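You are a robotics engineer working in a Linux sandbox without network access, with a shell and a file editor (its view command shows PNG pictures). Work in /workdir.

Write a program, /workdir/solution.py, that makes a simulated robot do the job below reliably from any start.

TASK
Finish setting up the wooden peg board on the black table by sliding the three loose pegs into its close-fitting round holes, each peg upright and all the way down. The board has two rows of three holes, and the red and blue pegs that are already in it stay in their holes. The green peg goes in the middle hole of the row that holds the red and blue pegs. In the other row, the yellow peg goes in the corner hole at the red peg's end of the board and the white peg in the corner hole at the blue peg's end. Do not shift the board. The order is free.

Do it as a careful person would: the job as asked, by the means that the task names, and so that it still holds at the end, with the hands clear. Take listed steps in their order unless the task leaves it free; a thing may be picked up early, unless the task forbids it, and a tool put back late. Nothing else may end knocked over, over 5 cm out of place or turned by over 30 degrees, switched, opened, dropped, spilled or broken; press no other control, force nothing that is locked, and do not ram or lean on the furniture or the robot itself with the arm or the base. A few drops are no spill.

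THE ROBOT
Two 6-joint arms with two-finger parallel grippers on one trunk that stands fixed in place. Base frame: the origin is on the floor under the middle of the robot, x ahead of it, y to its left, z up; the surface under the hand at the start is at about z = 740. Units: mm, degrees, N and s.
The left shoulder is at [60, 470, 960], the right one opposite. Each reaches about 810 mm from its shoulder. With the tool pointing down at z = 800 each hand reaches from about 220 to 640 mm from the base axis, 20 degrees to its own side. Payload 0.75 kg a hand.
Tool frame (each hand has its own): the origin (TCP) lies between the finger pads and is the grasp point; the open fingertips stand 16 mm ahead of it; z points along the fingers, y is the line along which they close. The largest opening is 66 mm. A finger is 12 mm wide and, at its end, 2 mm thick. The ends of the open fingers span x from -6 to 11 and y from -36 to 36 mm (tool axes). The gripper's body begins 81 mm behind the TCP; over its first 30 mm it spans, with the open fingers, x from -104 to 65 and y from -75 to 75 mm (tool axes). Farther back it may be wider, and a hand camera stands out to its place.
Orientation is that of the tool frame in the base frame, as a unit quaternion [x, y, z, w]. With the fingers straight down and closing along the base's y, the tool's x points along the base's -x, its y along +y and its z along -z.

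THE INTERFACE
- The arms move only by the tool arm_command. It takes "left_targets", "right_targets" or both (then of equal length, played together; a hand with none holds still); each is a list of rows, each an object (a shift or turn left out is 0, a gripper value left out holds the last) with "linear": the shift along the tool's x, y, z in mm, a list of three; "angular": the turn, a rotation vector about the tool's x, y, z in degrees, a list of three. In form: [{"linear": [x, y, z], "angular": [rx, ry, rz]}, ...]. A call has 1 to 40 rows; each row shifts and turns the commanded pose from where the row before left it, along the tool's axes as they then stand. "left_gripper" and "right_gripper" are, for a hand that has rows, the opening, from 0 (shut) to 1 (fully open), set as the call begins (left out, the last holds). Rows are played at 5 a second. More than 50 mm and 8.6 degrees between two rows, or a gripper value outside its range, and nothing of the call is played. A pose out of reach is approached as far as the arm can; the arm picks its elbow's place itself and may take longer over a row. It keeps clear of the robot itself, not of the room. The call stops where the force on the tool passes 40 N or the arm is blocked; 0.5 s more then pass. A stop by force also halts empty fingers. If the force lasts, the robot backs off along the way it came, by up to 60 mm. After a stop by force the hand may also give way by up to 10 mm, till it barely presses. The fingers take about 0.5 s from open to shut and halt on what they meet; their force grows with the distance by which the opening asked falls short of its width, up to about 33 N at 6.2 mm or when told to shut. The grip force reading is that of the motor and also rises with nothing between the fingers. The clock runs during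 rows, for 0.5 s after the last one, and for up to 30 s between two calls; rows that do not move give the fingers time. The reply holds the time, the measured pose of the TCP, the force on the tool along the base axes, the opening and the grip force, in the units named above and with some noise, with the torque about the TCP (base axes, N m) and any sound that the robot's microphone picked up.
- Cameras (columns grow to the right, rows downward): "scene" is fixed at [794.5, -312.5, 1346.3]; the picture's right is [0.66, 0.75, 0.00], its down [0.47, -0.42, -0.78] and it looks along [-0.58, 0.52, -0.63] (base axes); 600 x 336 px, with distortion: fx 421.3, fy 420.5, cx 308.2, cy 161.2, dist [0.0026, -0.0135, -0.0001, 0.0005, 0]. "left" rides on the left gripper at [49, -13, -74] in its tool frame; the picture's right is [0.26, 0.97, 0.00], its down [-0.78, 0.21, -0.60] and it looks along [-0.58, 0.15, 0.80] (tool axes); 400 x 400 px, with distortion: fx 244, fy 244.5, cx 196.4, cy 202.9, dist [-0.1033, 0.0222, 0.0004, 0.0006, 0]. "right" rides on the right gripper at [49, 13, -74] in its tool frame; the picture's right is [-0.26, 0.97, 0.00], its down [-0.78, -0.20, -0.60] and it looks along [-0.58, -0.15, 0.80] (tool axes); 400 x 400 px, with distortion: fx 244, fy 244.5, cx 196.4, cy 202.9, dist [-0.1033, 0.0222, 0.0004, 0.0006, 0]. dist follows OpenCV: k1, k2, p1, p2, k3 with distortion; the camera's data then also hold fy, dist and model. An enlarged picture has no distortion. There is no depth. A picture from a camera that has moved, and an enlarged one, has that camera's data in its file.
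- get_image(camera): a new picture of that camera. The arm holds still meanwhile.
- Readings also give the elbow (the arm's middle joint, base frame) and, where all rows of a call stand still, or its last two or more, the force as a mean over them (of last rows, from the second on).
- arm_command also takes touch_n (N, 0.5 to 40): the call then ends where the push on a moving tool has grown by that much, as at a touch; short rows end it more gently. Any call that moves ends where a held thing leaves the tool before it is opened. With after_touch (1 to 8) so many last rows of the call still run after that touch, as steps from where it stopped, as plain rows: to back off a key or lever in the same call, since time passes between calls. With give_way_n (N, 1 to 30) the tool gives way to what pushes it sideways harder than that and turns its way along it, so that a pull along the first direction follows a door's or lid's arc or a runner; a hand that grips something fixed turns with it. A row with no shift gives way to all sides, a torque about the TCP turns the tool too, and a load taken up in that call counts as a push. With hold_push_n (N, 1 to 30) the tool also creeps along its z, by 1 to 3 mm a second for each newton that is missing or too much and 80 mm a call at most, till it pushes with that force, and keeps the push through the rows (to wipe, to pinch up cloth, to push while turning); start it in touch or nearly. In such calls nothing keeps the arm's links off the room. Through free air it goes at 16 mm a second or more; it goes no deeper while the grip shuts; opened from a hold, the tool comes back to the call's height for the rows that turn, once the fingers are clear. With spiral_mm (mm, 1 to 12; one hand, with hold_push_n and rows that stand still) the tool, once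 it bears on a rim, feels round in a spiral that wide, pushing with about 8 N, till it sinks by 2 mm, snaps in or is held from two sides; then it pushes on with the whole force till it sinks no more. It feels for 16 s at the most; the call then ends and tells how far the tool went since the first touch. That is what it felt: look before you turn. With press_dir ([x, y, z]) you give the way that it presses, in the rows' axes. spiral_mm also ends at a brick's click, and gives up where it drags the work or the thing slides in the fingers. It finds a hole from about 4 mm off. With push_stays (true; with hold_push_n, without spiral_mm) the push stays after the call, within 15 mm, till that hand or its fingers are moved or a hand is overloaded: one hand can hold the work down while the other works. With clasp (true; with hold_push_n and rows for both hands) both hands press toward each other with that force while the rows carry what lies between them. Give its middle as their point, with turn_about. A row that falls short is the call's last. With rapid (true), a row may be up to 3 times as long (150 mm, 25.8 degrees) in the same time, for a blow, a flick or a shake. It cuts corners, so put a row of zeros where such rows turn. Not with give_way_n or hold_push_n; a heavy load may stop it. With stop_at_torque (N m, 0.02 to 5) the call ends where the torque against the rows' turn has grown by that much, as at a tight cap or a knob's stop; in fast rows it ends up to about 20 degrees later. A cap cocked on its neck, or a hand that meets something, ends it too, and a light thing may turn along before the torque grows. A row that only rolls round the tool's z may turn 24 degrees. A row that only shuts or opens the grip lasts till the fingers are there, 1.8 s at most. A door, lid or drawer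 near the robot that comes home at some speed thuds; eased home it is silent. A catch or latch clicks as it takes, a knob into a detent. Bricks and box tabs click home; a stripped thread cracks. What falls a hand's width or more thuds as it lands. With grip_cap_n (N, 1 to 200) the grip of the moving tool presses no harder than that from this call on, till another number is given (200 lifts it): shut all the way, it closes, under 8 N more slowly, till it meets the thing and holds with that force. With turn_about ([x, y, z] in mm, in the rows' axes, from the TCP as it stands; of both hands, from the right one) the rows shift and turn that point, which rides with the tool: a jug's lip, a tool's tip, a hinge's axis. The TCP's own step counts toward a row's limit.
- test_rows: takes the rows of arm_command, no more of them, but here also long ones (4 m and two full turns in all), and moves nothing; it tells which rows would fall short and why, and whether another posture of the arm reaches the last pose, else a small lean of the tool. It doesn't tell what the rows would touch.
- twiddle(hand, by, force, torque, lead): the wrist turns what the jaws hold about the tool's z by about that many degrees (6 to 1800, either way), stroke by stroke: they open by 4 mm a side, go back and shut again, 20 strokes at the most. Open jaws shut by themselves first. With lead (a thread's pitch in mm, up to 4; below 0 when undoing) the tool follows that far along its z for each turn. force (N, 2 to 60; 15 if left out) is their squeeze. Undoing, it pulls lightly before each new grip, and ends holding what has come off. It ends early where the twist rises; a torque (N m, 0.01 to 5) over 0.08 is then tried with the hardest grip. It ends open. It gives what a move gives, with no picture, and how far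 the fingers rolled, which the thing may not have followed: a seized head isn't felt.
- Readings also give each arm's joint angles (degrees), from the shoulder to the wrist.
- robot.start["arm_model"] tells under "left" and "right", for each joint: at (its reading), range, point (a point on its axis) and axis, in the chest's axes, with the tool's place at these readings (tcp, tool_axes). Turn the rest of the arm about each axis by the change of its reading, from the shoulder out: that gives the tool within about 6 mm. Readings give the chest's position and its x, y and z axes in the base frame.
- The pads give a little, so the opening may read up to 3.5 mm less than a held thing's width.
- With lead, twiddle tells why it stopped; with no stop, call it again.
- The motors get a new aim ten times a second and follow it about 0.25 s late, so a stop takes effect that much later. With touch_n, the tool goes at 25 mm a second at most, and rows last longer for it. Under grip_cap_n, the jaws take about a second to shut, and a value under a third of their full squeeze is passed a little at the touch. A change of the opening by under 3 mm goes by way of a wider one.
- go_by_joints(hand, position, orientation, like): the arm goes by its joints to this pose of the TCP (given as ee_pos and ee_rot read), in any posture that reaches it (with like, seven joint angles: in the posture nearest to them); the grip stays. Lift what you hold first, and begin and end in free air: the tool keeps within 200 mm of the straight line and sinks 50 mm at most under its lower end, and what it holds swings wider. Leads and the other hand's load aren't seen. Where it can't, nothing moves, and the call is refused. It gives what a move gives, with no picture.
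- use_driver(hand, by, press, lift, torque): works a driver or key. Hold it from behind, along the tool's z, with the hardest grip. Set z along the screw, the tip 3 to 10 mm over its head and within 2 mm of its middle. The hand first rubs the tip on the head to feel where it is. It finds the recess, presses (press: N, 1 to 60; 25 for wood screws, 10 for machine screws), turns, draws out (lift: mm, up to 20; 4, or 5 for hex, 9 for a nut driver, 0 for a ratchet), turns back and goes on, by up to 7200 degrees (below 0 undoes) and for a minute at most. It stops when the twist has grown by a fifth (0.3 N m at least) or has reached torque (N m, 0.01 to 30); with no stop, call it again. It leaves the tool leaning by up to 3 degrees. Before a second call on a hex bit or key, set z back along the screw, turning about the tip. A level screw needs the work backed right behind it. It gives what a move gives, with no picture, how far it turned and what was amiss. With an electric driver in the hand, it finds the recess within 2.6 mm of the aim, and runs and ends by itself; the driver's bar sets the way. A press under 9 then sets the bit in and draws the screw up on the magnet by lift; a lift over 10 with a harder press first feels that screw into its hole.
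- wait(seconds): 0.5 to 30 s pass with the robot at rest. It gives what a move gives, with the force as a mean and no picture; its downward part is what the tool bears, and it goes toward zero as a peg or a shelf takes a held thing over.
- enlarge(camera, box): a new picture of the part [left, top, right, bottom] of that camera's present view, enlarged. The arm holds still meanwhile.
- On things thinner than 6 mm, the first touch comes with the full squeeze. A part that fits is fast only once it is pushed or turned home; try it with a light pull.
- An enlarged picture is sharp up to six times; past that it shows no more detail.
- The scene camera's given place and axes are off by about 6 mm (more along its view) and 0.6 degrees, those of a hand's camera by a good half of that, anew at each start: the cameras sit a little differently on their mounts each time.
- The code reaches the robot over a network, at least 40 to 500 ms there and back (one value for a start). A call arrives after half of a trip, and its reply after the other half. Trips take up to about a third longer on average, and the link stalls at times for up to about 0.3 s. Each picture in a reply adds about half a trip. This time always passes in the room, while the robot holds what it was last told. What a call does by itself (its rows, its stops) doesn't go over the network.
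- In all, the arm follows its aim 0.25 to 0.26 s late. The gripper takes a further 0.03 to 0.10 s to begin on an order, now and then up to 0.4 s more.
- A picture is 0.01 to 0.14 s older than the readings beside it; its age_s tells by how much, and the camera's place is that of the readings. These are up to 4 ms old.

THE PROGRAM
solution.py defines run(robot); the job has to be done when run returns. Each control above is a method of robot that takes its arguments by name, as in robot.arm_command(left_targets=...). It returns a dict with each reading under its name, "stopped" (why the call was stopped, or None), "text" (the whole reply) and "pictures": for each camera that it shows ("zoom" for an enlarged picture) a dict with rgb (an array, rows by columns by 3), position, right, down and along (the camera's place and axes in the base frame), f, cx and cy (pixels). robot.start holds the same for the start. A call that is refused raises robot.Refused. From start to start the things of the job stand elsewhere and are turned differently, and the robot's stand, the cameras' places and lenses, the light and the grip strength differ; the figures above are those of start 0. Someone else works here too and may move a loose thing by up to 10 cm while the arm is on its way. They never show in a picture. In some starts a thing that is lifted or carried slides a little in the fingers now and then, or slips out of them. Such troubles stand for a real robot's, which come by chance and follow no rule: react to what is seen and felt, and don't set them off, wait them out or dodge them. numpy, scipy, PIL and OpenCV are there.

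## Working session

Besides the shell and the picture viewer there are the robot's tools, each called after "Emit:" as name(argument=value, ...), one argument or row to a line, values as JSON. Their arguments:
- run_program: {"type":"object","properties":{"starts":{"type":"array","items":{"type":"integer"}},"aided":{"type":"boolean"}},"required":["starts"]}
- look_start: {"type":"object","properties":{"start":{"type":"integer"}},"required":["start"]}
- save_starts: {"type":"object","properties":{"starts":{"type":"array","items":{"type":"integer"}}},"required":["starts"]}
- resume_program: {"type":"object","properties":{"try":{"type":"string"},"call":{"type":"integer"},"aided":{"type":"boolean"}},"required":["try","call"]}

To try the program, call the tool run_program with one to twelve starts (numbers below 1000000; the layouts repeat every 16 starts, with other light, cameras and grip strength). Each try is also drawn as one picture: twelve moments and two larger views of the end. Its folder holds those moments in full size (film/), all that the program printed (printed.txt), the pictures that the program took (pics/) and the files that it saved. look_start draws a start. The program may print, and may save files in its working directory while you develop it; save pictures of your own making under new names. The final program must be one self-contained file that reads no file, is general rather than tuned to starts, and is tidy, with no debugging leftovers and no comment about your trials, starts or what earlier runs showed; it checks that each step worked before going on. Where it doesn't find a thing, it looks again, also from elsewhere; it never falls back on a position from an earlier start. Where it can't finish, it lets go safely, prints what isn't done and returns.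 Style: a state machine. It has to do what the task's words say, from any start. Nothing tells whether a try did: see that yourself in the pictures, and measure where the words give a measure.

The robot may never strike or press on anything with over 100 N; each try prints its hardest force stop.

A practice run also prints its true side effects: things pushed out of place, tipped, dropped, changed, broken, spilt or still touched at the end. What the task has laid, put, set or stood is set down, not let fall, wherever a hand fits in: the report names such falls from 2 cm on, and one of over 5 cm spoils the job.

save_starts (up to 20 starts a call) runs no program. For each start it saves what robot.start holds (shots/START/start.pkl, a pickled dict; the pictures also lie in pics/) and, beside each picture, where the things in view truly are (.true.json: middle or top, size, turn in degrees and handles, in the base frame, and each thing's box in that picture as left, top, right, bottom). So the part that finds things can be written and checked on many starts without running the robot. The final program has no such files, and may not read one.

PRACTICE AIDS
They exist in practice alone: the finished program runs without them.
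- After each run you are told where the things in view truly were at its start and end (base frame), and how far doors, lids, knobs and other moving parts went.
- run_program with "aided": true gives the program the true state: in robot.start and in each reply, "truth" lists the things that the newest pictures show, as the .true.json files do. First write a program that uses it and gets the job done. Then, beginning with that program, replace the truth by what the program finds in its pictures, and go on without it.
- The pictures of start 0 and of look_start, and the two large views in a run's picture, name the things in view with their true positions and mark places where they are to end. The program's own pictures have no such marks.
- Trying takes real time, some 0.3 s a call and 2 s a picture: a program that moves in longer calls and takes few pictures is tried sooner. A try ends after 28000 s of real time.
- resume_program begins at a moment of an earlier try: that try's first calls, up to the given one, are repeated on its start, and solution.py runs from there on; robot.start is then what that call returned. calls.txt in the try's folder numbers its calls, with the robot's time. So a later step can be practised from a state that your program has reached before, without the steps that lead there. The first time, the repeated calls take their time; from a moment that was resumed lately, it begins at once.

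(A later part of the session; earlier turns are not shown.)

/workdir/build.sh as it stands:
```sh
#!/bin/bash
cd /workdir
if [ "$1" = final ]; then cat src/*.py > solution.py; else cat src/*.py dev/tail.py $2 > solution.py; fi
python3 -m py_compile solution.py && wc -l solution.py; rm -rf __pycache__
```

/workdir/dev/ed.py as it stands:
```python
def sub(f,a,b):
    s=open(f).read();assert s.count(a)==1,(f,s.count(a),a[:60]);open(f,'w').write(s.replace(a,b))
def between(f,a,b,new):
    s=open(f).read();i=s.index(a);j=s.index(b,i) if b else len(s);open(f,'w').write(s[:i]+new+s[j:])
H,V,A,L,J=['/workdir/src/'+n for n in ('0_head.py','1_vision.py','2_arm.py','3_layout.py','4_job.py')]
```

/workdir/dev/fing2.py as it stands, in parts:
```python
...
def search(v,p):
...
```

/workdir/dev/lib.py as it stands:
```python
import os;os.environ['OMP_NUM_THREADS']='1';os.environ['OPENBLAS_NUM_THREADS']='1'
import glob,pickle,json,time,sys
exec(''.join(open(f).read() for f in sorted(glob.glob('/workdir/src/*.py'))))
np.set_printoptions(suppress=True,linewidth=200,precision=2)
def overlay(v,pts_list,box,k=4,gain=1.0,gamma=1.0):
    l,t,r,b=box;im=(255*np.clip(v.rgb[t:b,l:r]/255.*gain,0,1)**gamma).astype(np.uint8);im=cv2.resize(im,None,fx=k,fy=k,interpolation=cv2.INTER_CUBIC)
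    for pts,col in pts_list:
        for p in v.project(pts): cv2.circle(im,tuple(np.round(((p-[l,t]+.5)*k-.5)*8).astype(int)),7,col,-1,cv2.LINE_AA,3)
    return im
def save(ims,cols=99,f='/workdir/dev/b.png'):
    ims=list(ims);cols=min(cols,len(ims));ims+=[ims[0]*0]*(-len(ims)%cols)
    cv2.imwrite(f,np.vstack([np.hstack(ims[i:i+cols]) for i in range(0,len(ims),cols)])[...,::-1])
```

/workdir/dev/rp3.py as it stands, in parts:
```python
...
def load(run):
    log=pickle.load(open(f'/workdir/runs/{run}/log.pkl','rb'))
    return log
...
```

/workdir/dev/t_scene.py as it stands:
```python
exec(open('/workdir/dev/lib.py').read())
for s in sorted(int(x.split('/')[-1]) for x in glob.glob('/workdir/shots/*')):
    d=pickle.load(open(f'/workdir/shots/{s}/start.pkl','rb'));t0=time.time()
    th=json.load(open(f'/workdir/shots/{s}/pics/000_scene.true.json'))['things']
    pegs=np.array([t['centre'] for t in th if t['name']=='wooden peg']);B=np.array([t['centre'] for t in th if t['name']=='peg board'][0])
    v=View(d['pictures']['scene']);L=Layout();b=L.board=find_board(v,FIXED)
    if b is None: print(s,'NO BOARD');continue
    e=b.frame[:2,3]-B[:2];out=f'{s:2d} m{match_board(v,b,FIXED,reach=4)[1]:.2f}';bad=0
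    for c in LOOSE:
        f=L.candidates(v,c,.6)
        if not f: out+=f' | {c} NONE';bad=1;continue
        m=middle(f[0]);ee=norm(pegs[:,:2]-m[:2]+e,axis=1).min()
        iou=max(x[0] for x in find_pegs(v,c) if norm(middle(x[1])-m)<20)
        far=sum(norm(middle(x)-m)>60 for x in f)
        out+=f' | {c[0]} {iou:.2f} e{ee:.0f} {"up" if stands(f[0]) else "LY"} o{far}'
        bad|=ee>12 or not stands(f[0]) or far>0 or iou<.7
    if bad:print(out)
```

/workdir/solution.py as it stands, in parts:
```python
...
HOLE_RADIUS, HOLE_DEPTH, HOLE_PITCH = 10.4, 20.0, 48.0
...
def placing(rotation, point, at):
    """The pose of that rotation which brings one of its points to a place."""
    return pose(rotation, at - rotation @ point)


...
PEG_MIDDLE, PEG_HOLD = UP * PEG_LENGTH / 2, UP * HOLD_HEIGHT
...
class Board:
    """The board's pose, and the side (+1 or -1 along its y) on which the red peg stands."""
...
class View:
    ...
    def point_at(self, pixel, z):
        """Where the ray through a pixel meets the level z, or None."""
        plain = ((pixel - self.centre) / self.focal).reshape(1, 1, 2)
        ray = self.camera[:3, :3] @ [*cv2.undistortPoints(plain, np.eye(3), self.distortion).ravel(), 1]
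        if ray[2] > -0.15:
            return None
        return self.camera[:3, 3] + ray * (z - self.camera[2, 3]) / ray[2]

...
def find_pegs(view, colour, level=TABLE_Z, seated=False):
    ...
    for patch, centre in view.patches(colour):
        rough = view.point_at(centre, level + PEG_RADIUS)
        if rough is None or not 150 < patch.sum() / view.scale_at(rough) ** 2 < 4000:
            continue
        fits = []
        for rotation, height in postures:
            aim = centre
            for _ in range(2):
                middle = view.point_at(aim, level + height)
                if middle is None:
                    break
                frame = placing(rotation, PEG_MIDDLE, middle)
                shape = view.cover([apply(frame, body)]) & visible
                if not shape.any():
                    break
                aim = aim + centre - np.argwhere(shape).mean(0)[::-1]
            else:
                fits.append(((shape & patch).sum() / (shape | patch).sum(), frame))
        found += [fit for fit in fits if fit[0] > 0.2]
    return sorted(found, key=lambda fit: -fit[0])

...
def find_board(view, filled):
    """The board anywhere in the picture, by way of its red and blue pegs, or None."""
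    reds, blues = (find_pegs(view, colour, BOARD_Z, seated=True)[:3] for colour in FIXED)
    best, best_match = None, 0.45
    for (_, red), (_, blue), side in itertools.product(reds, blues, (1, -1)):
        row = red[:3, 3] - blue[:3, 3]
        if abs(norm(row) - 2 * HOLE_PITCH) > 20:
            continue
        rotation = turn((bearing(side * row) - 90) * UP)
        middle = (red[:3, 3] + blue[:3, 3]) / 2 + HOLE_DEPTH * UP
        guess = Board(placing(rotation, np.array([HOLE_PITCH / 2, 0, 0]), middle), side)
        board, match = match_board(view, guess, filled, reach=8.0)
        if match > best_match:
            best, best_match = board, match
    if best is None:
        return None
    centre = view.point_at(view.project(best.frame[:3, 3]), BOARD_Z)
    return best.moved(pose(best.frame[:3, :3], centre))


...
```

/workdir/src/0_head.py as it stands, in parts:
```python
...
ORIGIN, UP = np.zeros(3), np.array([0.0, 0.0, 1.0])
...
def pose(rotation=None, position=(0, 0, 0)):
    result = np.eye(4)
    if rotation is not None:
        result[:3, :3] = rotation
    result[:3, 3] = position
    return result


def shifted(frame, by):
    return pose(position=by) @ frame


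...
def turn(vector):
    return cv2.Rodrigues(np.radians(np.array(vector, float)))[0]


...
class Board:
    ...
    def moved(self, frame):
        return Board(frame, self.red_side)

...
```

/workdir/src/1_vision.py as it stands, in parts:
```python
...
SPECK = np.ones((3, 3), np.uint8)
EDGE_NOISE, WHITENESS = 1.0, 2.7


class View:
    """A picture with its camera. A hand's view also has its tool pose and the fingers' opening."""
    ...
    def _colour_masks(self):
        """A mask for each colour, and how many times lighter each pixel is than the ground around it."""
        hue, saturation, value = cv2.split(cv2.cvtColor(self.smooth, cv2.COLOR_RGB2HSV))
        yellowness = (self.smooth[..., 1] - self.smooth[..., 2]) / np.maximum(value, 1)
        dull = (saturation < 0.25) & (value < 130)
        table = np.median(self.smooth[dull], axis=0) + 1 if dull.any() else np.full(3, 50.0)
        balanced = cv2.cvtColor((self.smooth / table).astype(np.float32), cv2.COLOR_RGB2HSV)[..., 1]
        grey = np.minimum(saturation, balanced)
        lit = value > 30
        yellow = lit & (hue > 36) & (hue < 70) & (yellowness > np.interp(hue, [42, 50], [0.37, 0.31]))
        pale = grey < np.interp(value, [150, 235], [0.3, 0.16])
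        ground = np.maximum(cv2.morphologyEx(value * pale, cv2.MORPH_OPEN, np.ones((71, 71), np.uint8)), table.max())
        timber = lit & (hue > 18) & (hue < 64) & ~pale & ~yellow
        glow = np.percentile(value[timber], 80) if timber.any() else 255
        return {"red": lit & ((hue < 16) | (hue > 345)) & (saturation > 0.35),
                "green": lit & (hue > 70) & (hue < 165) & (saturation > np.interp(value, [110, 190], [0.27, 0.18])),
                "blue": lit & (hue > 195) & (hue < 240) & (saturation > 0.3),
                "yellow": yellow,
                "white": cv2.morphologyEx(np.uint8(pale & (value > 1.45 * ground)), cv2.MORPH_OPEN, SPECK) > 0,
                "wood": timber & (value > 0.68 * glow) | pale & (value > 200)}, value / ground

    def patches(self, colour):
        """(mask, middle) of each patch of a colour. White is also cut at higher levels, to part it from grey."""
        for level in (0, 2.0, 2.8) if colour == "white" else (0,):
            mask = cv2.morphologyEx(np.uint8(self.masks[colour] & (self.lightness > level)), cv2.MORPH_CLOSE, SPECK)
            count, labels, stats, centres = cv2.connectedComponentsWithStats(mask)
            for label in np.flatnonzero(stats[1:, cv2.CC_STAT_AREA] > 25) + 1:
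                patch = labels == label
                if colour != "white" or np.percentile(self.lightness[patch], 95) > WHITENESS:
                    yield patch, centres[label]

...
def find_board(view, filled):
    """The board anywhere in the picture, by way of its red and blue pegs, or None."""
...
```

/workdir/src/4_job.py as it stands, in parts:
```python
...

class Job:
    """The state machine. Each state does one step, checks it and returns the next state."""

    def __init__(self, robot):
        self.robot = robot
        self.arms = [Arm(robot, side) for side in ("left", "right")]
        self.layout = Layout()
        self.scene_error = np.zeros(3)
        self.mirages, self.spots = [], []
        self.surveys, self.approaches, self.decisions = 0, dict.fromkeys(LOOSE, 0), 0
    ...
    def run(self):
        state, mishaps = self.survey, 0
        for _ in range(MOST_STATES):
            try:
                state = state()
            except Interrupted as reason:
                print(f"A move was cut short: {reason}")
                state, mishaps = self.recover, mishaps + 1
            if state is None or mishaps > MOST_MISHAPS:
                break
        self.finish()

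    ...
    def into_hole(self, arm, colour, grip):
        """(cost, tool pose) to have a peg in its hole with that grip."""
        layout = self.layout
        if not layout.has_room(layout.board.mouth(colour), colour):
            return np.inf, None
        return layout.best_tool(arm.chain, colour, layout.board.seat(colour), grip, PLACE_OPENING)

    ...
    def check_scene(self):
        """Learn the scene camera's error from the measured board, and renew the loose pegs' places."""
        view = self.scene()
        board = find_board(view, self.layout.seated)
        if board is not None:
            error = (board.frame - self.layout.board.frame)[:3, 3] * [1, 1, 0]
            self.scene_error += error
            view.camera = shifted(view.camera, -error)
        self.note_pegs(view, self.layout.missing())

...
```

View /workdir/dev/b.png

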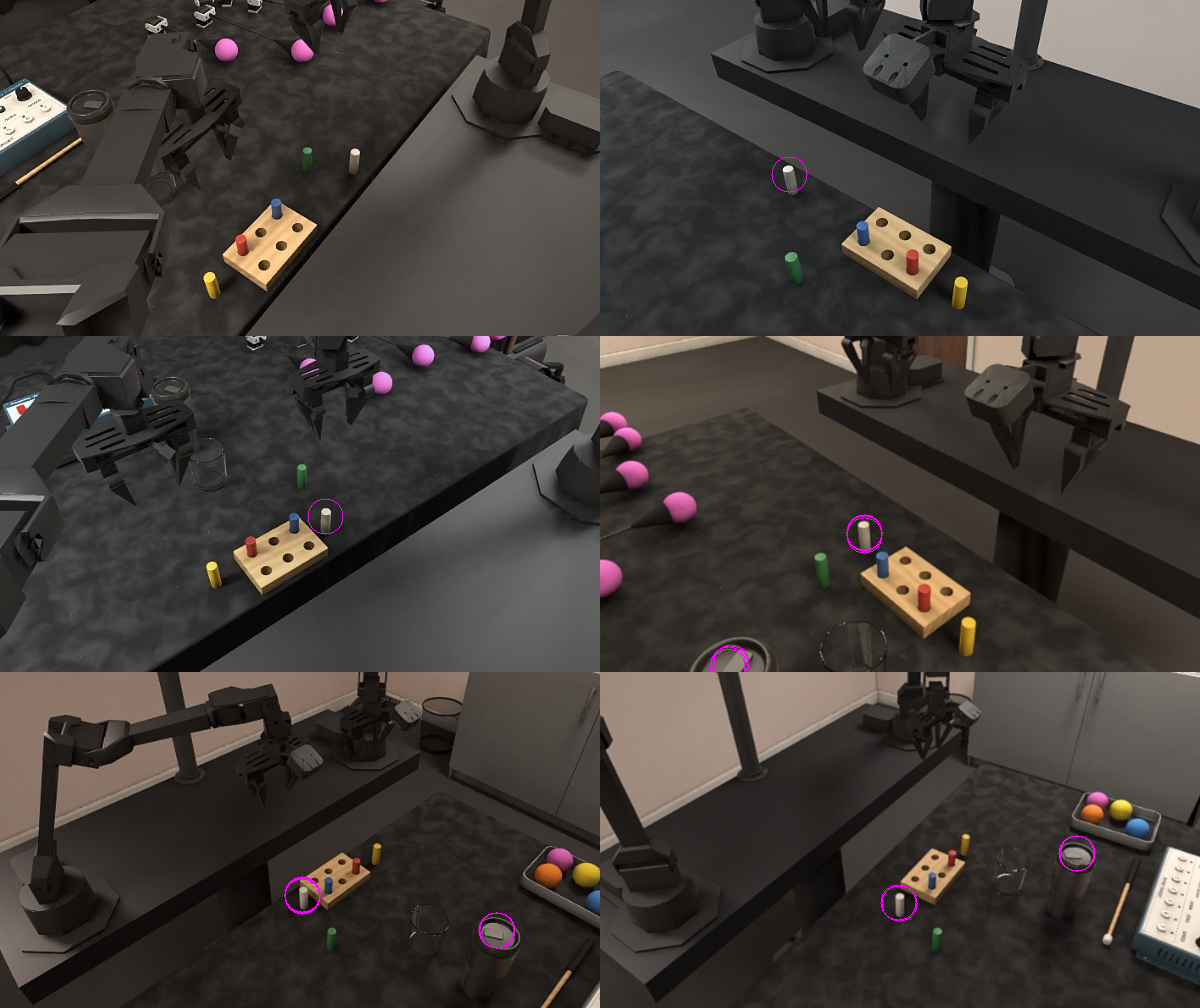

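```bash
cd /workdir; cat > /tmp/f.py <<'EOF'
exec(open('/workdir/dev/lib.py').read())
ims=[]
for s in (230,201,245,1,243,249):
    d=pickle.load(open(f'/workdir/shots/{s}/start.pkl','rb'))
    th=json.load(open(f'/workdir/shots/{s}/pics/000_scene.true.json'))['things']
    v=View(d['pictures']['scene'])
    pegs=[t for t in th if t['name']=='wooden peg']
    best=max(pegs,key=lambda t:v.masks['white'][int(t['box'][1]):int(t['box'][3]),int(t['box'][0]):int(t['box'][2])].sum()) if 'box' in pegs[0] else print(pegs[0])
    l,t,r,b=best['box'];c=(int((l+r)/2),int((t+b)/2))
    crop=lambda im:cv2.resize(im[c[1]-25:c[1]+25,c[0]-20:c[0]+20],None,fx=5,fy=5,interpolation=cv2.INTER_NEAREST)
    m=np.dstack([v.masks['white']*255,(v.lightness>1.25)*150,(v.lightness>2)*255]).astype(np.uint8)
    ims.append(np.vstack([crop(v.rgb),crop(m)]));print(s,np.round(v.lightness[c[1]+3,c[0]-9:c[0]+9],1),v.smooth[c[1]+3,c[0]])
save(ims)
EOF
python3 /tmp/f.py
```

```text
230 [0.6 0.5 0.5 0.7 1.2 1.5 1.6 1.5 1.5 1.4 1.4 1.4 1.4 1.1 0.6 0.5 0.5 0.5] [94.12 82.15 69.07]
201 [0.8 0.8 0.9 0.9 1.3 1.8 1.9 1.9 2.  2.1 2.1 2.2 2.2 2.2 2.1 1.6 1.  0.8] [99.78 98.06 91.94]
245 [0.6 0.6 0.6 0.7 1.1 1.6 1.8 1.7 1.7 1.7 1.6 1.5 1.5 1.6 1.1 0.7 0.6 0.6] [99.95 91.74 80.58]
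1 [0.4 0.5 0.9 1.3 1.3 1.3 1.4 1.6 1.8 1.9 2.  2.1 2.1 2.1 1.8 1.1 0.7 0.6] [113.67 106.91  95.78]
243 [0.6 0.6 0.6 0.6 0.8 1.6 2.1 2.2 2.1 1.9 1.8 1.7 1.1 0.7 0.6 0.7 0.7 0.7] [125.62 111.59  94.67]
249 [0.7 0.8 0.8 1.  1.5 1.7 1.8 1.7 1.7 1.8 1.8 1.9 1.8 1.1 0.7 0.7 0.7 0.7] [102.51  91.15  75.78]
```

View /workdir/dev/b.png

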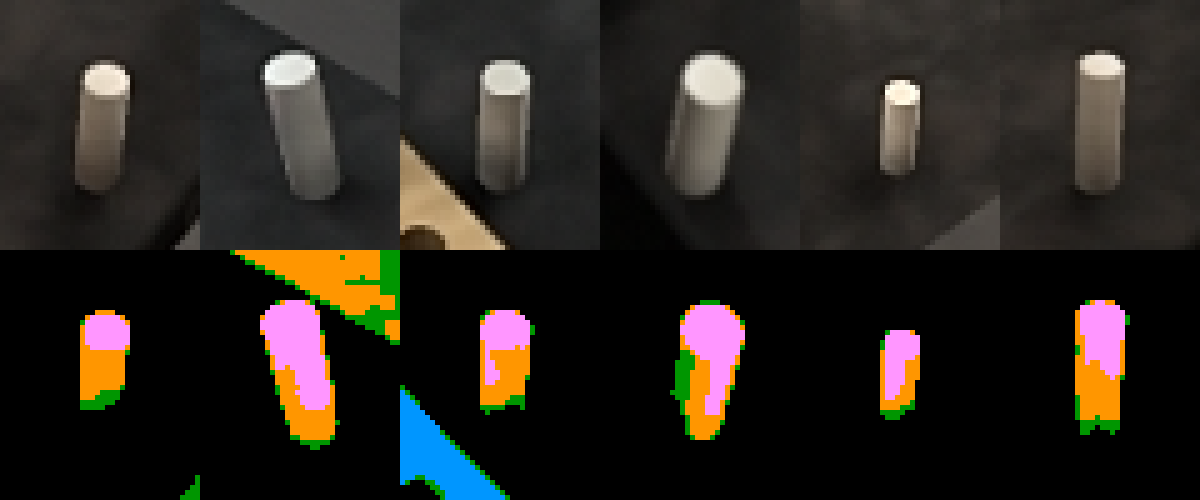

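```bash
cd /workdir; sed -n 148,160p src/1_vision.py; cat > /tmp/e.py <<'EOF'
exec(open('/workdir/dev/ed.py').read())
sub(V,'''                "white": cv2.morphologyEx(np.uint8(pale & (value > 1.45 * ground)), cv2.MORPH_OPEN, SPECK) > 0,
''','''                "pale": pale,
                "white": despeckled(pale & (value > 1.45 * ground)),
''')
between(V,'''        """(mask, middle) of each patch of a colour.''','''            count, labels''','''        """(mask, middle) of each patch of a colour. White is cut at several levels, to part it from grey."""
        whites = (despeckled(self.masks["pale"] & (self.lightness > level)) for level in WHITE_LEVELS)
        for mask in whites if colour == "white" else [self.masks[colour]]:
            mask = cv2.morphologyEx(np.uint8(mask), cv2.MORPH_CLOSE, SPECK)
''')
sub(V,'count, labels, stats, centres','_, labels, stats, centres')
sub(V,'''EDGE_NOISE, WHITENESS = 1.0, 2.7

''','''EDGE_NOISE, WHITENESS, WHITE_LEVELS = 1.0, 2.7, (1.0, 1.45, 1.7, 2.1, 2.8)


def despeckled(mask):
    return cv2.morphologyEx(np.uint8(mask), cv2.MORPH_OPEN, SPECK) > 0

''')
EOF
python3 /tmp/e.py; time python3 dev/t_scene.py; cat dev/t_white.py | head -30
```

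```text
        best = errors[np.concatenate([scores(part) for part in np.array_split(errors, 20)]).argmax()]
    return view.tool[:3, :3].T @ best


def find_pegs(view, colour, level=TABLE_Z, seated=False):
    """Patches of a colour that have a peg's size and shape: (match, pose) for each way that a peg could
    stand or lie on that level, the best first."""
    visible = ~view.hidden(margin=0)
    if seated:
        body, postures = SEATED_PEG, [(np.eye(3), PEG_LENGTH / 2 - HOLE_DEPTH)]
    else:
        body, postures = PEG, [(np.eye(3), PEG_LENGTH / 2)]
        postures += [(tool_rotation(a, 90), PEG_RADIUS) for a in range(0, 180, 15)]
 0 m0.88 | g 0.96 e2 up o0 | w 0.92 e1 up o2 | y 0.90 e5 up o0
19 m0.85 | g 0.69 e11 up o0 | w 0.81 e11 up o5 | y 0.93 e2 up o0
24 m0.88 | g 0.97 e6 up o0 | w 0.80 e12 up o0 | y 0.92 e1 up o0
29 m0.88 | g 0.93 e2 up o0 | w 0.96 e2 up o2 | y 0.94 e1 up o0
32 m0.88 | g 0.87 e3 up o0 | w 0.90 e3 up o1 | y 0.81 e2 up o0
201 m0.89 | g 0.94 e2 up o0 | w 0.74 e13 up o0 | y 0.87 e1 up o0
208 m0.88 | g 0.91 e1 up o0 | w 0.91 e2 up o6 | y 0.85 e1 up o0
213 m0.87 | g 0.85 e3 up o0 | w 0.92 e2 up o4 | y 0.84 e6 up o0
249 m0.88 | g 0.96 e7 up o0 | w 0.80 e16 up o0 | y 0.89 e2 up o0
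251 m0.87 | g 0.91 e3 up o0 | w 0.93 e1 up o6 | y 0.91 e3 up o0
258 m0.88 | g 0.92 e6 up o0 | w 0.89 e8 up o4 | y 0.86 e2 up o0
exec(open('/workdir/dev/rp3.py').read())
def rate(v,tag,truth,tol):
    T=[];Jk=[];t0=time.time()
    fs=[(m,f) for m,f in find_pegs(v,'white') if m>.4 and np.all((WORK_AREA[0]<middle(f)[:2])&(middle(f)[:2]<WORK_AREA[1]))]
    for m,f in fs:
        sh=v.cover([apply(f,PEG)]);w=np.percentile(v.lightness[sh],95)
        (T if norm(truth-middle(f)[:2],axis=1).min()<tol else Jk).append((m,w,stands(f),middle(f)[:2].round()))
    s=lambda x:'%.2f w%.1f %s'%(x[0],x[1],'up' if x[2] else 'ly')
    Jb=[j for j in Jk if j[1]>2.4]
    print(tag,'T',s(T[0]) if T else '-','J',s(Jk[0]) if Jk else '-','JB',(s(Jb[0]),Jb[0][3]) if Jb else '-','%.1fs'%(time.time()-t0))
if sys.argv[1]=='s':
  for s in range(0,36):
    d=pickle.load(open(f'/workdir/shots/{s}/start.pkl','rb'))
    th=json.load(open(f'/workdir/shots/{s}/pics/000_scene.true.json'))['things']
    rate(View(d['pictures']['scene']),s,np.array([t['centre'][:2] for t in th if t['name']=='wooden peg']),45)
else:
  log=load('014_start12')
  for i,(k,e) in enumerate(log):
    if k=='view' and i>150: rate(mkview(e),f"{i} {'S' if e['tool'] is None else 'H'}",np.array([[367,-173.]]),45)
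real	3m25.714s
user	3m26.093s
sys	0m0.820s
```

```bash
cd /workdir; for s in 100 101 102 103 104 105 106 107 108 109 110 111; do echo $s $(grep -E "^\[[0-9]+\] grasp" runs/021_start$s/trace.txt | sed -E 's/.*grasp (\w+) (\w)\w+ tcp (\[[^]]*\]).*/\1 \2 \3/'); done; cat runs/021_start100/printed.txt; python3 - <<'EOF'
import glob,re,numpy as np
for d in sorted(glob.glob('/workdir/runs/021_*')+glob.glob('/workdir/runs/016_*')):
    st=None;out=[]
    for l in open(d+'/trace.txt'):
        m=re.match(r'\[\d+\] (\w+) ',l)
        if m: st=m.group(1)
        m=re.search(r'fit_peg v\d+ (\w+) \[([^\]]*)\] d\[([^\]]*)\] ax\[([^\]]*)\] ag (\S+)',l)
        if m and st in('carry','align'):
            dd=np.array([float(x) for x in m.group(3).split()])
            if np.linalg.norm(dd)>2.5 and float(m.group(5))>.6: out.append((st,m.group(1),dd.tolist(),m.group(5)))
    if out: print(d[-12:],out)
EOF
```

```text
100 green r [ 489. -183.5 788.8] white r [ 378.1 -349. 789.4] yellow r [401.4 41.1 788.1]
101 green r [459.5 -72. 789.5] white r [332.1 -40.1 792.2] yellow l [348.2 198.2 790.9]
102 green r [ 333.9 -143.2 791. ] white r [ 251.9 -196.7 791. ] yellow l [302.1 177.9 789.2]
103 green r [ 405.6 -187.6 793.7] white r [285.5 -72.3 794.8] yellow l [352.1 170.6 790.1]
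104 green l [479.6 26.7 789.2] white l [299.8 40.3 794.8] yellow l [347.5 295.2 793.5]
105 green r [463.4 -67.3 791. ] white r [ 327.9 -214.1 791.9] yellow l [351.6 173.1 791.6]
106 green r [ 429. -124.3 789.6] white r [ 282.4 -153.3 789.9] yellow l [362.6 142. 792.5]
107 green r [ 541.9 -179. 791.4] white r [ 420.1 -137.7 788.9] yellow l [441.3 127. 791.9]
108 green r [517.7 -62.5 787.3] white r [ 370. -180.3 792.5] yellow l [401.2 177.1 790.6]
109 green r [ 564.1 -216.6 789.9] white r [ 387.3 -295.8 791.6] yellow l [434.9 81.2 793.1]
110 green r [507.2 -17.6 795.8] white r [328.2 -74.4 790.7] yellow l [378.6 180. 790.6]
111 green r [ 397.8 -150.4 792.2] white r [ 256.4 -143.2 794.7] yellow l [301. 138. 791.3]
SiAGLcaeIR iAGLcaeIR iAGLcaeIR iF | calls 111 pics 37 t 228 real 203
021_start101 [('align', 'white', [0.3, 0.2, -3.1], '0.85'), ('align', 'white', [0.4, 0.3, -3.2], '0.85')]
021_start104 [('align', 'yellow', [-0.0, -0.5, -2.6], '0.71'), ('align', 'yellow', [0.1, -0.5, -2.8], '0.70')]
021_start109 [('align', 'green', [0.1, 0.1, -3.7], '0.74'), ('align', 'green', [0.1, 0.0, -3.9], '0.80')]
```

```bash
cd /workdir; cat > /tmp/e.py <<'EOF'
exec(open('/workdir/dev/ed.py').read())
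sub(J,'''        board = find_board(view, self.layout.seated)
        if board is not None:
            error =''','''        board = find_board(view, self.layout.seated)
        if board is not None and board.red_side == self.layout.board.red_side:
            error =''')
sub(J,'''            except Interrupted as reason:
                print(f"A move was cut short: {reason}")
                state, mishaps''','''            except MISHAPS as reason:
                print(f"A step was cut short: {reason}")
                state, mishaps''')
sub(J,'''            except Interrupted as reason:
                print(f"A move was cut short: {reason}")
        for colour''','''            except MISHAPS as reason:
                print(f"A step was cut short: {reason}")
        for colour''')
sub(J,'''class Job:
''','''MISHAPS = (Interrupted, cv2.error, ValueError)  # a move that fails, or a picture that cannot be fitted


class Job:
''')
EOF
python3 /tmp/e.py; cat > dev/x_moved.py <<'EOF'

_moved = set(); _carry = Job.carry; _approach = Job.approach
def _mcarry(self):
    if self.colour == "white" and "board" not in _moved:
        _moved.add("board"); b = self.layout.board
        self.layout.board = b.moved(shifted(b.frame, np.array([-15.0, -65.0, 0])) @ pose(turn(8 * UP)))
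        self.putting = self.into_hole(self.arm, self.colour, self.grip)[1]
    return _carry(self)
def _mapproach(self):
    if self.colour != "white" and self.colour not in _moved:
        _moved.add(self.colour); by = np.array([-35.0, -90.0, 0]) if self.colour == "green" else np.array([20.0, 95.0, 0])
        self.taking = shifted(self.taking, by); self.layout.loose[self.colour] = shifted(self.layout.loose[self.colour], by)
    return _approach(self)
Job.carry, Job.approach = _mcarry, _mapproach
EOF
./build.sh dev
```

```text
1501 solution.py
```

Emit:
run_program(
  starts=[211,230,201,251],
)

```text
start 211: the program ran to its end; ended at 228 s after 107 calls; force stops 0; side effects: none; picture: runs/025_start211/film.png
truly, at the start (base frame, mm): wooden peg middle [433.0, -97.0, 770.0], turned -120.0 degrees; back middle hole top [304.0, 70.0, 746.0], turned -90.0 degrees; wooden peg middle [300.0, 200.0, 770.0], turned -90.0 degrees; front left hole top [256.0, 118.0, 746.0], turned -90.0 degrees; wooden peg middle [282.0, -147.0, 770.0], turned 36.0 degrees; front right hole top [256.0, 22.0, 746.0], turned -90.0 degrees; wooden peg middle [304.0, 22.0, 776.0], turned -90.0 degrees; wooden peg middle [304.0, 118.0, 776.0], turned -90.0 degrees; tumbler middle [545.0, 30.0, 786.0], turned -90.0 degrees; peg board middle [280.0, 70.0, 753.0], turned -90.0 degrees; lid middle [680.0, 30.0, 900.0], turned -60.0 degrees; travel mug middle [680.0, 30.0, 816.0], turned -60.0 degrees; foam ball middle [576.0, -501.0, 772.0], turned -87.0 degrees
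truly, at the end (base frame, mm): wooden peg middle [304.0, 70.0, 776.0], turned -100.0 degrees; back middle hole top [304.0, 70.0, 746.0], turned -90.0 degrees; wooden peg middle [256.0, 117.0, 776.0], turned -87.0 degrees; front left hole top [256.0, 118.0, 746.0], turned -90.0 degrees; wooden peg middle [256.0, 22.0, 776.0], turned 13.0 degrees; front right hole top [256.0, 22.0, 746.0], turned -90.0 degrees; foam ball middle [576.0, -501.0, 772.0], turned -87.0 degrees; spare ball middle [634.0, 466.0, 775.0], turned -90.0 degrees; spare ball middle [640.0, 393.0, 775.0], turned -90.0 degrees; second target rod middle [652.0, -496.0, 774.0], turned to 0.0 degrees (shut 0.0, open 8.0); wooden peg middle [304.0, 118.0, 776.0], turned -90.0 degrees; spare ball middle [703.0, 463.0, 775.0], turned -90.0 degrees; foam ball middle [608.0, -692.0, 773.0], turned -75.0 degrees; ball tray middle [700.0, 430.0, 757.0], turned -88.0 degrees
truly, parts that move: second target rod turns from 0 (shut) to 8 (open) degrees: 0 at the start, 0 to 0 on the way, 0 at the end
SiAGLcaeIR iAGLcaeIR iiAGLcaeIR iF | calls 107 pics 40 t 228 real 173

start 230: the program ran to its end; ended at 266 s after 135 calls; force stops 0; side effects: none; picture: runs/025_start230/film.png
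truly, at the start (base frame, mm): wooden peg middle [338.0, -146.0, 770.0], turned -150.0 degrees; back middle hole top [304.0, 45.0, 746.0], turned -90.0 degrees; wooden peg middle [300.0, 175.0, 770.0], turned -90.0 degrees; front left hole top [256.0, 93.0, 746.0], turned -90.0 degrees; wooden peg middle [257.0, -199.0, 770.0], turned 9.0 degrees; front right hole top [256.0, -3.0, 746.0], turned -90.0 degrees; wooden peg middle [304.0, 93.0, 776.0], turned -90.0 degrees; wooden peg middle [304.0, -3.0, 776.0], turned -90.0 degrees; peg board middle [280.0, 45.0, 753.0], turned -90.0 degrees; tumbler middle [545.0, 80.0, 786.0], turned -90.0 degrees; lid middle [680.0, 80.0, 900.0], turned -60.0 degrees; travel mug middle [680.0, 80.0, 816.0], turned -60.0 degrees
truly, at the end (base frame, mm): wooden peg middle [304.0, 44.0, 776.0], turned -142.0 degrees; back middle hole top [304.0, 44.0, 746.0], turned -90.0 degrees; wooden peg middle [256.0, 92.0, 776.0], turned -67.0 degrees; front left hole top [256.0, 92.0, 746.0], turned -90.0 degrees; wooden peg middle [257.0, -4.0, 776.0], turned 2.0 degrees; front right hole top [256.0, -4.0, 746.0], turned -90.0 degrees; foam ball middle [576.0, -451.0, 772.0], turned -87.0 degrees; second target rod middle [652.0, -446.0, 774.0], turned to 0.0 degrees (shut 0.0, open 8.0); foam ball middle [608.0, -642.0, 773.0], turned -75.0 degrees; wooden peg middle [304.0, 92.0, 776.0], turned -90.0 degrees; fifth target rod middle [667.0, -627.0, 774.0], turned to 0.0 degrees (shut 0.0, open 8.0)
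truly, parts that move: second target rod turns from 0 (shut) to 8 (open) degrees: 0 at the start, 0 to 0 on the way, 0 at the end; fifth target rod turns from 0 (shut) to 8 (open) degrees: 0 at the start, 0 to 0 on the way, 0 at the end
SiAGLcaeIR iAGLcaeIR iiAGLcaeIR iF | calls 135 pics 46 t 266 real 206

start 201: the program ran to its end; ended at 188 s after 101 calls; force stops 0; side effects: none; picture: runs/025_start201/film.png
truly, at the start (base frame, mm): wooden peg middle [459.0, -62.0, 770.0], turned -177.0 degrees; back middle hole top [354.0, 38.0, 746.0], turned -90.0 degrees; wooden peg middle [350.0, 168.0, 770.0], turned -90.0 degrees; front left hole top [306.0, 86.0, 746.0], turned -90.0 degrees; wooden peg middle [326.0, -206.0, 770.0], turned -60.0 degrees; front right hole top [306.0, -10.0, 746.0], turned -90.0 degrees; wooden peg middle [354.0, 86.0, 776.0], turned -90.0 degrees; wooden peg middle [354.0, -10.0, 776.0], turned -90.0 degrees; peg board middle [330.0, 38.0, 753.0], turned -90.0 degrees; tumbler middle [595.0, 80.0, 786.0], turned -90.0 degrees; lid middle [730.0, 80.0, 900.0], turned -60.0 degrees
truly, at the end (base frame, mm): wooden peg middle [354.0, 38.0, 776.0], turned -157.0 degrees; back middle hole top [354.0, 38.0, 746.0], turned -90.0 degrees; wooden peg middle [306.0, 86.0, 776.0], turned -102.0 degrees; front left hole top [306.0, 86.0, 746.0], turned -90.0 degrees; wooden peg middle [306.0, -9.0, 776.0], turned -40.0 degrees; front right hole top [306.0, -10.0, 746.0], turned -90.0 degrees; foam ball middle [626.0, -451.0, 772.0], turned -87.0 degrees; wooden peg middle [354.0, 86.0, 776.0], turned -90.0 degrees; second target rod middle [702.0, -446.0, 774.0], turned to 0.0 degrees (shut 0.0, open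 8.0); foam ball middle [658.0, -642.0, 773.0], turned -75.0 degrees
truly, parts that move: second target rod turns from 0 (shut) to 8 (open) degrees: 0 at the start, 0 to 0 on the way, 0 at the end
SiAGLcaeIR iAGLcaeIR iiAGLcaeIR iF | calls 101 pics 39 t 188 real 150

start 251: the program ran to its end; ended at 210 s after 104 calls; force stops 0; side effects: none; picture: runs/025_start251/film.png
truly, at the start (base frame, mm): wooden peg middle [543.0, -182.0, 770.0], turned 10.0 degrees; back middle hole top [450.0, 0.0, 746.0], turned -90.0 degrees; wooden peg middle [446.0, 130.0, 770.0], turned -90.0 degrees; front left hole top [402.0, 48.0, 746.0], turned -90.0 degrees; wooden peg middle [421.0, -143.0, 770.0], turned 154.0 degrees; front right hole top [402.0, -48.0, 746.0], turned -90.0 degrees; wooden peg middle [450.0, 48.0, 776.0], turned -90.0 degrees; peg board middle [426.0, 0.0, 753.0], turned -90.0 degrees; wooden peg middle [450.0, -48.0, 776.0], turned -90.0 degrees; tumbler middle [595.0, 80.0, 786.0], turned -90.0 degrees; foam ball middle [615.0, -838.0, 770.0], turned -53.0 degrees; lid middle [730.0, 80.0, 900.0], turned -60.0 degrees; foam ball middle [620.0, -927.0, 783.0], turned -57.0 degrees; foam ball middle [658.0, -642.0, 773.0], turned -75.0 degrees
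truly, at the end (base frame, mm): wooden peg middle [450.0, 0.0, 776.0], turned 31.0 degrees; back middle hole top [450.0, 0.0, 746.0], turned -90.0 degrees; wooden peg middle [402.0, 48.0, 776.0], turned -97.0 degrees; front left hole top [402.0, 48.0, 746.0], turned -90.0 degrees; wooden peg middle [402.0, -48.0, 776.0], turned 166.0 degrees; front right hole top [402.0, -48.0, 746.0], turned -90.0 degrees; foam ball middle [626.0, -451.0, 772.0], turned -87.0 degrees; spare ball middle [690.0, 443.0, 775.0], turned -90.0 degrees; spare ball middle [684.0, 516.0, 775.0], turned -90.0 degrees; second target rod middle [702.0, -446.0, 774.0], turned to 0.0 degrees (shut 0.0, open 8.0); foam ball middle [658.0, -642.0, 773.0], turned -75.0 degrees
truly, parts that move: second target rod turns from 0 (shut) to 8 (open) degrees: 0 at the start, 0 to 0 on the way, 0 at the end; first target rod turns from 0 (shut) to 8 (open) degrees: -0 at the start, -0 to -0 on the way, -0 at the end
SiAGLcaeIR iAGLcaeIR iiAGLcaeIR iF | calls 104 pics 37 t 210 real 163
```

```bash
cd /workdir; grep -E "^\[[0-9]+\] [a-z]" runs/025_start230/trace.txt | awk '{printf "%s%s ",$1,$2}'; echo; grep -c trim runs/025_start230/trace.txt; grep "fit_peg" runs/025_start230/trace.txt | awk '{printf "%s:%s ",substr($4,1,1),$NF}'; ./build.sh dev dev/x_moved.py
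```

```text
[0]survey [10]choose [10]inspect [19]choose [19]approach [32]grasp [37]lift [40]decide [40]carry [52]align [85]enter [88]insert [91]release [96]inspect [100]choose [100]approach [115]grasp [125]lift [128]decide [128]carry [139]align [185]enter [188]insert [191]release [196]inspect [202]choose [202]inspect [215]choose [215]approach [226]grasp [233]lift [236]decide [236]carry [243]align [245]enter [248]insert [250]release [256]inspect [261]choose [261]finish 
26
g:0.89 g:0.93 g:0.94 g:0.89 g:0.89 g:0.86 g:0.86 g:0.89 g:0.89 g:0.85 g:0.85 g:0.68 g:0.50 g:0.66 g:0.66 g:0.69 g:0.72 g:0.74 g:0.74 g:0.70 g:0.70 g:0.59 g:0.55 g:0.78 g:0.51 g:0.77 g:0.40 w:0.93 w:0.94 w:0.90 w:0.93 w:0.93 w:0.86 w:0.86 w:0.69 w:0.69 w:0.59 w:0.59 w:0.73 w:0.73 w:0.82 w:0.82 w:0.78 w:0.75 w:0.83 w:0.83 w:0.85 w:0.75 w:0.79 w:0.37 g:0.62 g:0.50 w:0.99 w:0.23 g:0.65 g:0.45 w:0.78 w:0.63 y:0.14 y:0.26 y:0.93 y:0.93 y:0.93 y:0.87 y:0.87 y:0.87 y:0.87 y:0.73 y:0.73 y:0.61 y:0.61 y:0.85 y:0.75 y:0.90 y:0.54 g:0.69 g:0.52 w:0.77 w:0.52 y:0.20 y:0.46 y:0.90 y:0.32 1515 solution.py
```

Emit:
run_program(
  starts=[2,5],
)

```text
start 2: the program ran to its end; ended at 401 s after 196 calls; force stops 0; side effects: none; picture: runs/026_start2/film.png
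truly, at the start (base frame, mm): wooden peg middle [467.0, -34.0, 770.0], turned -145.0 degrees; back middle hole top [354.0, 95.0, 746.0], turned -90.0 degrees; wooden peg middle [350.0, 225.0, 770.0], turned -90.0 degrees; front left hole top [306.0, 143.0, 746.0], turned -90.0 degrees; wooden peg middle [294.0, -59.0, 770.0], turned -25.0 degrees; front right hole top [306.0, 47.0, 746.0], turned -90.0 degrees; wooden peg middle [354.0, 143.0, 776.0], turned -90.0 degrees; wooden peg middle [354.0, 47.0, 776.0], turned -90.0 degrees; peg board middle [330.0, 95.0, 753.0], turned -90.0 degrees; tumbler middle [595.0, 80.0, 786.0], turned -90.0 degrees; lid middle [730.0, 80.0, 900.0], turned -60.0 degrees; travel mug middle [730.0, 80.0, 816.0], turned -60.0 degrees
truly, at the end (base frame, mm): wooden peg middle [355.0, 95.0, 776.0], turned -158.0 degrees; back middle hole top [355.0, 94.0, 746.0], turned -90.0 degrees; wooden peg middle [307.0, 143.0, 776.0], turned -98.0 degrees; front left hole top [307.0, 143.0, 746.0], turned -90.0 degrees; wooden peg middle [307.0, 47.0, 776.0], turned -6.0 degrees; front right hole top [307.0, 47.0, 746.0], turned -90.0 degrees; foam ball middle [626.0, -451.0, 772.0], turned -87.0 degrees; wooden peg middle [355.0, 142.0, 776.0], turned -90.0 degrees; spare ball middle [690.0, 443.0, 775.0], turned -90.0 degrees; peg board middle [331.0, 95.0, 753.0], turned -90.0 degrees; second target rod middle [702.0, -446.0, 774.0], turned to 0.0 degrees (shut 0.0, open 8.0); foam ball middle [658.0, -642.0, 773.0], turned -75.0 degrees
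truly, parts that move: second target rod turns from 0 (shut) to 8 (open) degrees: 0 at the start, 0 to 0 on the way, 0 at the end
SiAAGLcaeIR iAGLcaLcaLcaLcaLcaLcaLPTDR iAGLcaeIR iAAGLcaeIR iF | calls 196 pics 61 t 401 real 300

start 5: the program ran to its end; ended at 403 s after 204 calls; force stops 0; side effects: none; picture: runs/026_start5/film.png
truly, at the start (base frame, mm): wooden peg middle [461.0, -72.0, 770.0], turned -151.0 degrees; back middle hole top [354.0, 71.0, 746.0], turned -90.0 degrees; wooden peg middle [350.0, 201.0, 770.0], turned -90.0 degrees; front left hole top [306.0, 119.0, 746.0], turned -90.0 degrees; wooden peg middle [332.0, -37.0, 770.0], turned -43.0 degrees; front right hole top [306.0, 23.0, 746.0], turned -90.0 degrees; wooden peg middle [354.0, 119.0, 776.0], turned -90.0 degrees; wooden peg middle [354.0, 23.0, 776.0], turned -90.0 degrees; peg board middle [330.0, 71.0, 753.0], turned -90.0 degrees; tumbler middle [595.0, 80.0, 786.0], turned -90.0 degrees
truly, at the end (base frame, mm): wooden peg middle [354.0, 71.0, 776.0], turned -147.0 degrees; back middle hole top [354.0, 71.0, 746.0], turned -90.0 degrees; wooden peg middle [306.0, 119.0, 776.0], turned -102.0 degrees; front left hole top [306.0, 119.0, 746.0], turned -90.0 degrees; wooden peg middle [306.0, 23.0, 776.0], turned -41.0 degrees; front right hole top [306.0, 23.0, 746.0], turned -90.0 degrees; foam ball middle [626.0, -451.0, 772.0], turned -87.0 degrees; wooden peg middle [354.0, 119.0, 776.0], turned -90.0 degrees; second target rod middle [702.0, -446.0, 774.0], turned to 0.0 degrees (shut 0.0, open 8.0); foam ball middle [658.0, -642.0, 773.0], turned -75.0 degrees
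truly, parts that move: second target rod turns from 0 (shut) to 8 (open) degrees: 0 at the start, 0 to 0 on the way, 0 at the end
SiAAGLcaeLcaeIR iAGLcaLcaLcaLcaLcaLcaLcDR iAGLcaeIR iiAAGLcaeIR iF | calls 204 pics 69 t 403 real 312
```

```bash
cd /workdir; cat > /tmp/e.py <<'EOF'
exec(open('/workdir/dev/ed.py').read())
sub(V,'''                middle = view.point_at(aim, level + height)
                if middle is None:
                    break
                frame = placing(rotation, PEG_MIDDLE, middle)
''','''                place = view.point_at(aim, level + height)
                if place is None:
                    break
                frame = placing(rotation, PEG_MIDDLE, place)
''')
sub(V,'''        middle = (red[:3, 3] + blue[:3, 3]) / 2 + HOLE_DEPTH * UP
        guess = Board(placing(rotation, np.array([HOLE_PITCH / 2, 0, 0]), middle), side)
''','''        between = (red[:3, 3] + blue[:3, 3]) / 2 + HOLE_DEPTH * UP
        guess = Board(placing(rotation, np.array([HOLE_PITCH / 2, 0, 0]), between), side)
''')
EOF
python3 /tmp/e.py; ./build.sh final; python3 - <<'EOF'
import ast,re,collections
s=open('/workdir/solution.py').read();t=ast.parse(s)
cnt=collections.Counter(re.findall(r'[A-Za-z_]\w*',s))
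top=set()
for n in t.body:
    if isinstance(n,(ast.FunctionDef,ast.ClassDef)): top.add(n.name)
    if isinstance(n,ast.Assign):
        for x in ast.walk(n):
            if isinstance(x,ast.Name) and isinstance(x.ctx,ast.Store): top.add(x.id)
print('once',[x for x in top if cnt[x]<2])
for f in ast.walk(t):
    if isinstance(f,ast.FunctionDef):
        if cnt[f.name]<2: print('unused def',f.name)
        st={x.id for x in ast.walk(f) if isinstance(x,ast.Name) and isinstance(x.ctx,ast.Store)}|{a.arg for a in f.args.args}
        ld={x.id for x in ast.walk(f) if isinstance(x,ast.Name) and isinstance(x.ctx,ast.Load)}
        if st-ld-{'_','self'}: print(f.name,'unused',st-ld-{'_','self'})
        if st&top: print(f.name,'shadows',st&top)
print([ (i+1,len(l)) for i,l in enumerate(s.splitlines()) if len(l)>120])
EOF
grep -n "#" solution.py | grep -v "\-\-\-\-" | cut -c1-170; grep -n "open(\|pickle\|truth\|print(" solution.py; ./build.sh dev
```

```text
1425 solution.py
once []
turn_onto shadows {'a', 'b'}
angle_between shadows {'a', 'b'}
ring shadows {'a'}
find_mount_error shadows {'a', 'b'}
find_pegs shadows {'a'}
peg_in_hole shadows {'tilt'}
outline shadows {'run'}
_play shadows {'a', 'b'}
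[]
18:# A peg's frame lies in the middle of its foot, z along the peg.
21:# The board's frame lies in the middle of its top, x toward the row of the red and blue pegs.
26:WEDGES = [(tilt, 100 / tilt) for tilt in range(11, 22)]  # tilts and depths at which a peg can stick in a hole
29:# A finger in the tool frame, y counted outward from its pad: the corners of the edges that the hand
30:# camera sees, those edges (from, to, samples), and the corners of its bulk.
48:# Angles between the fingers and a held peg: to put it into its hole, to stand it on the table from where it
49:# stood or from where it lay, and to lay it elsewhere.
967:MISHAPS = (Interrupted, cv2.error, ValueError)  # a move that fails, or a picture that cannot be fitted
990:                print(f"A step was cut short: {reason}")
1003:                print(f"A step was cut short: {reason}")
1005:            print(f"Not done: the {colour} peg is not in its hole.")
1501 solution.pygrep: warning: stray \ before -
grep: warning: stray \ before -
grep: warning: stray \ before -
```

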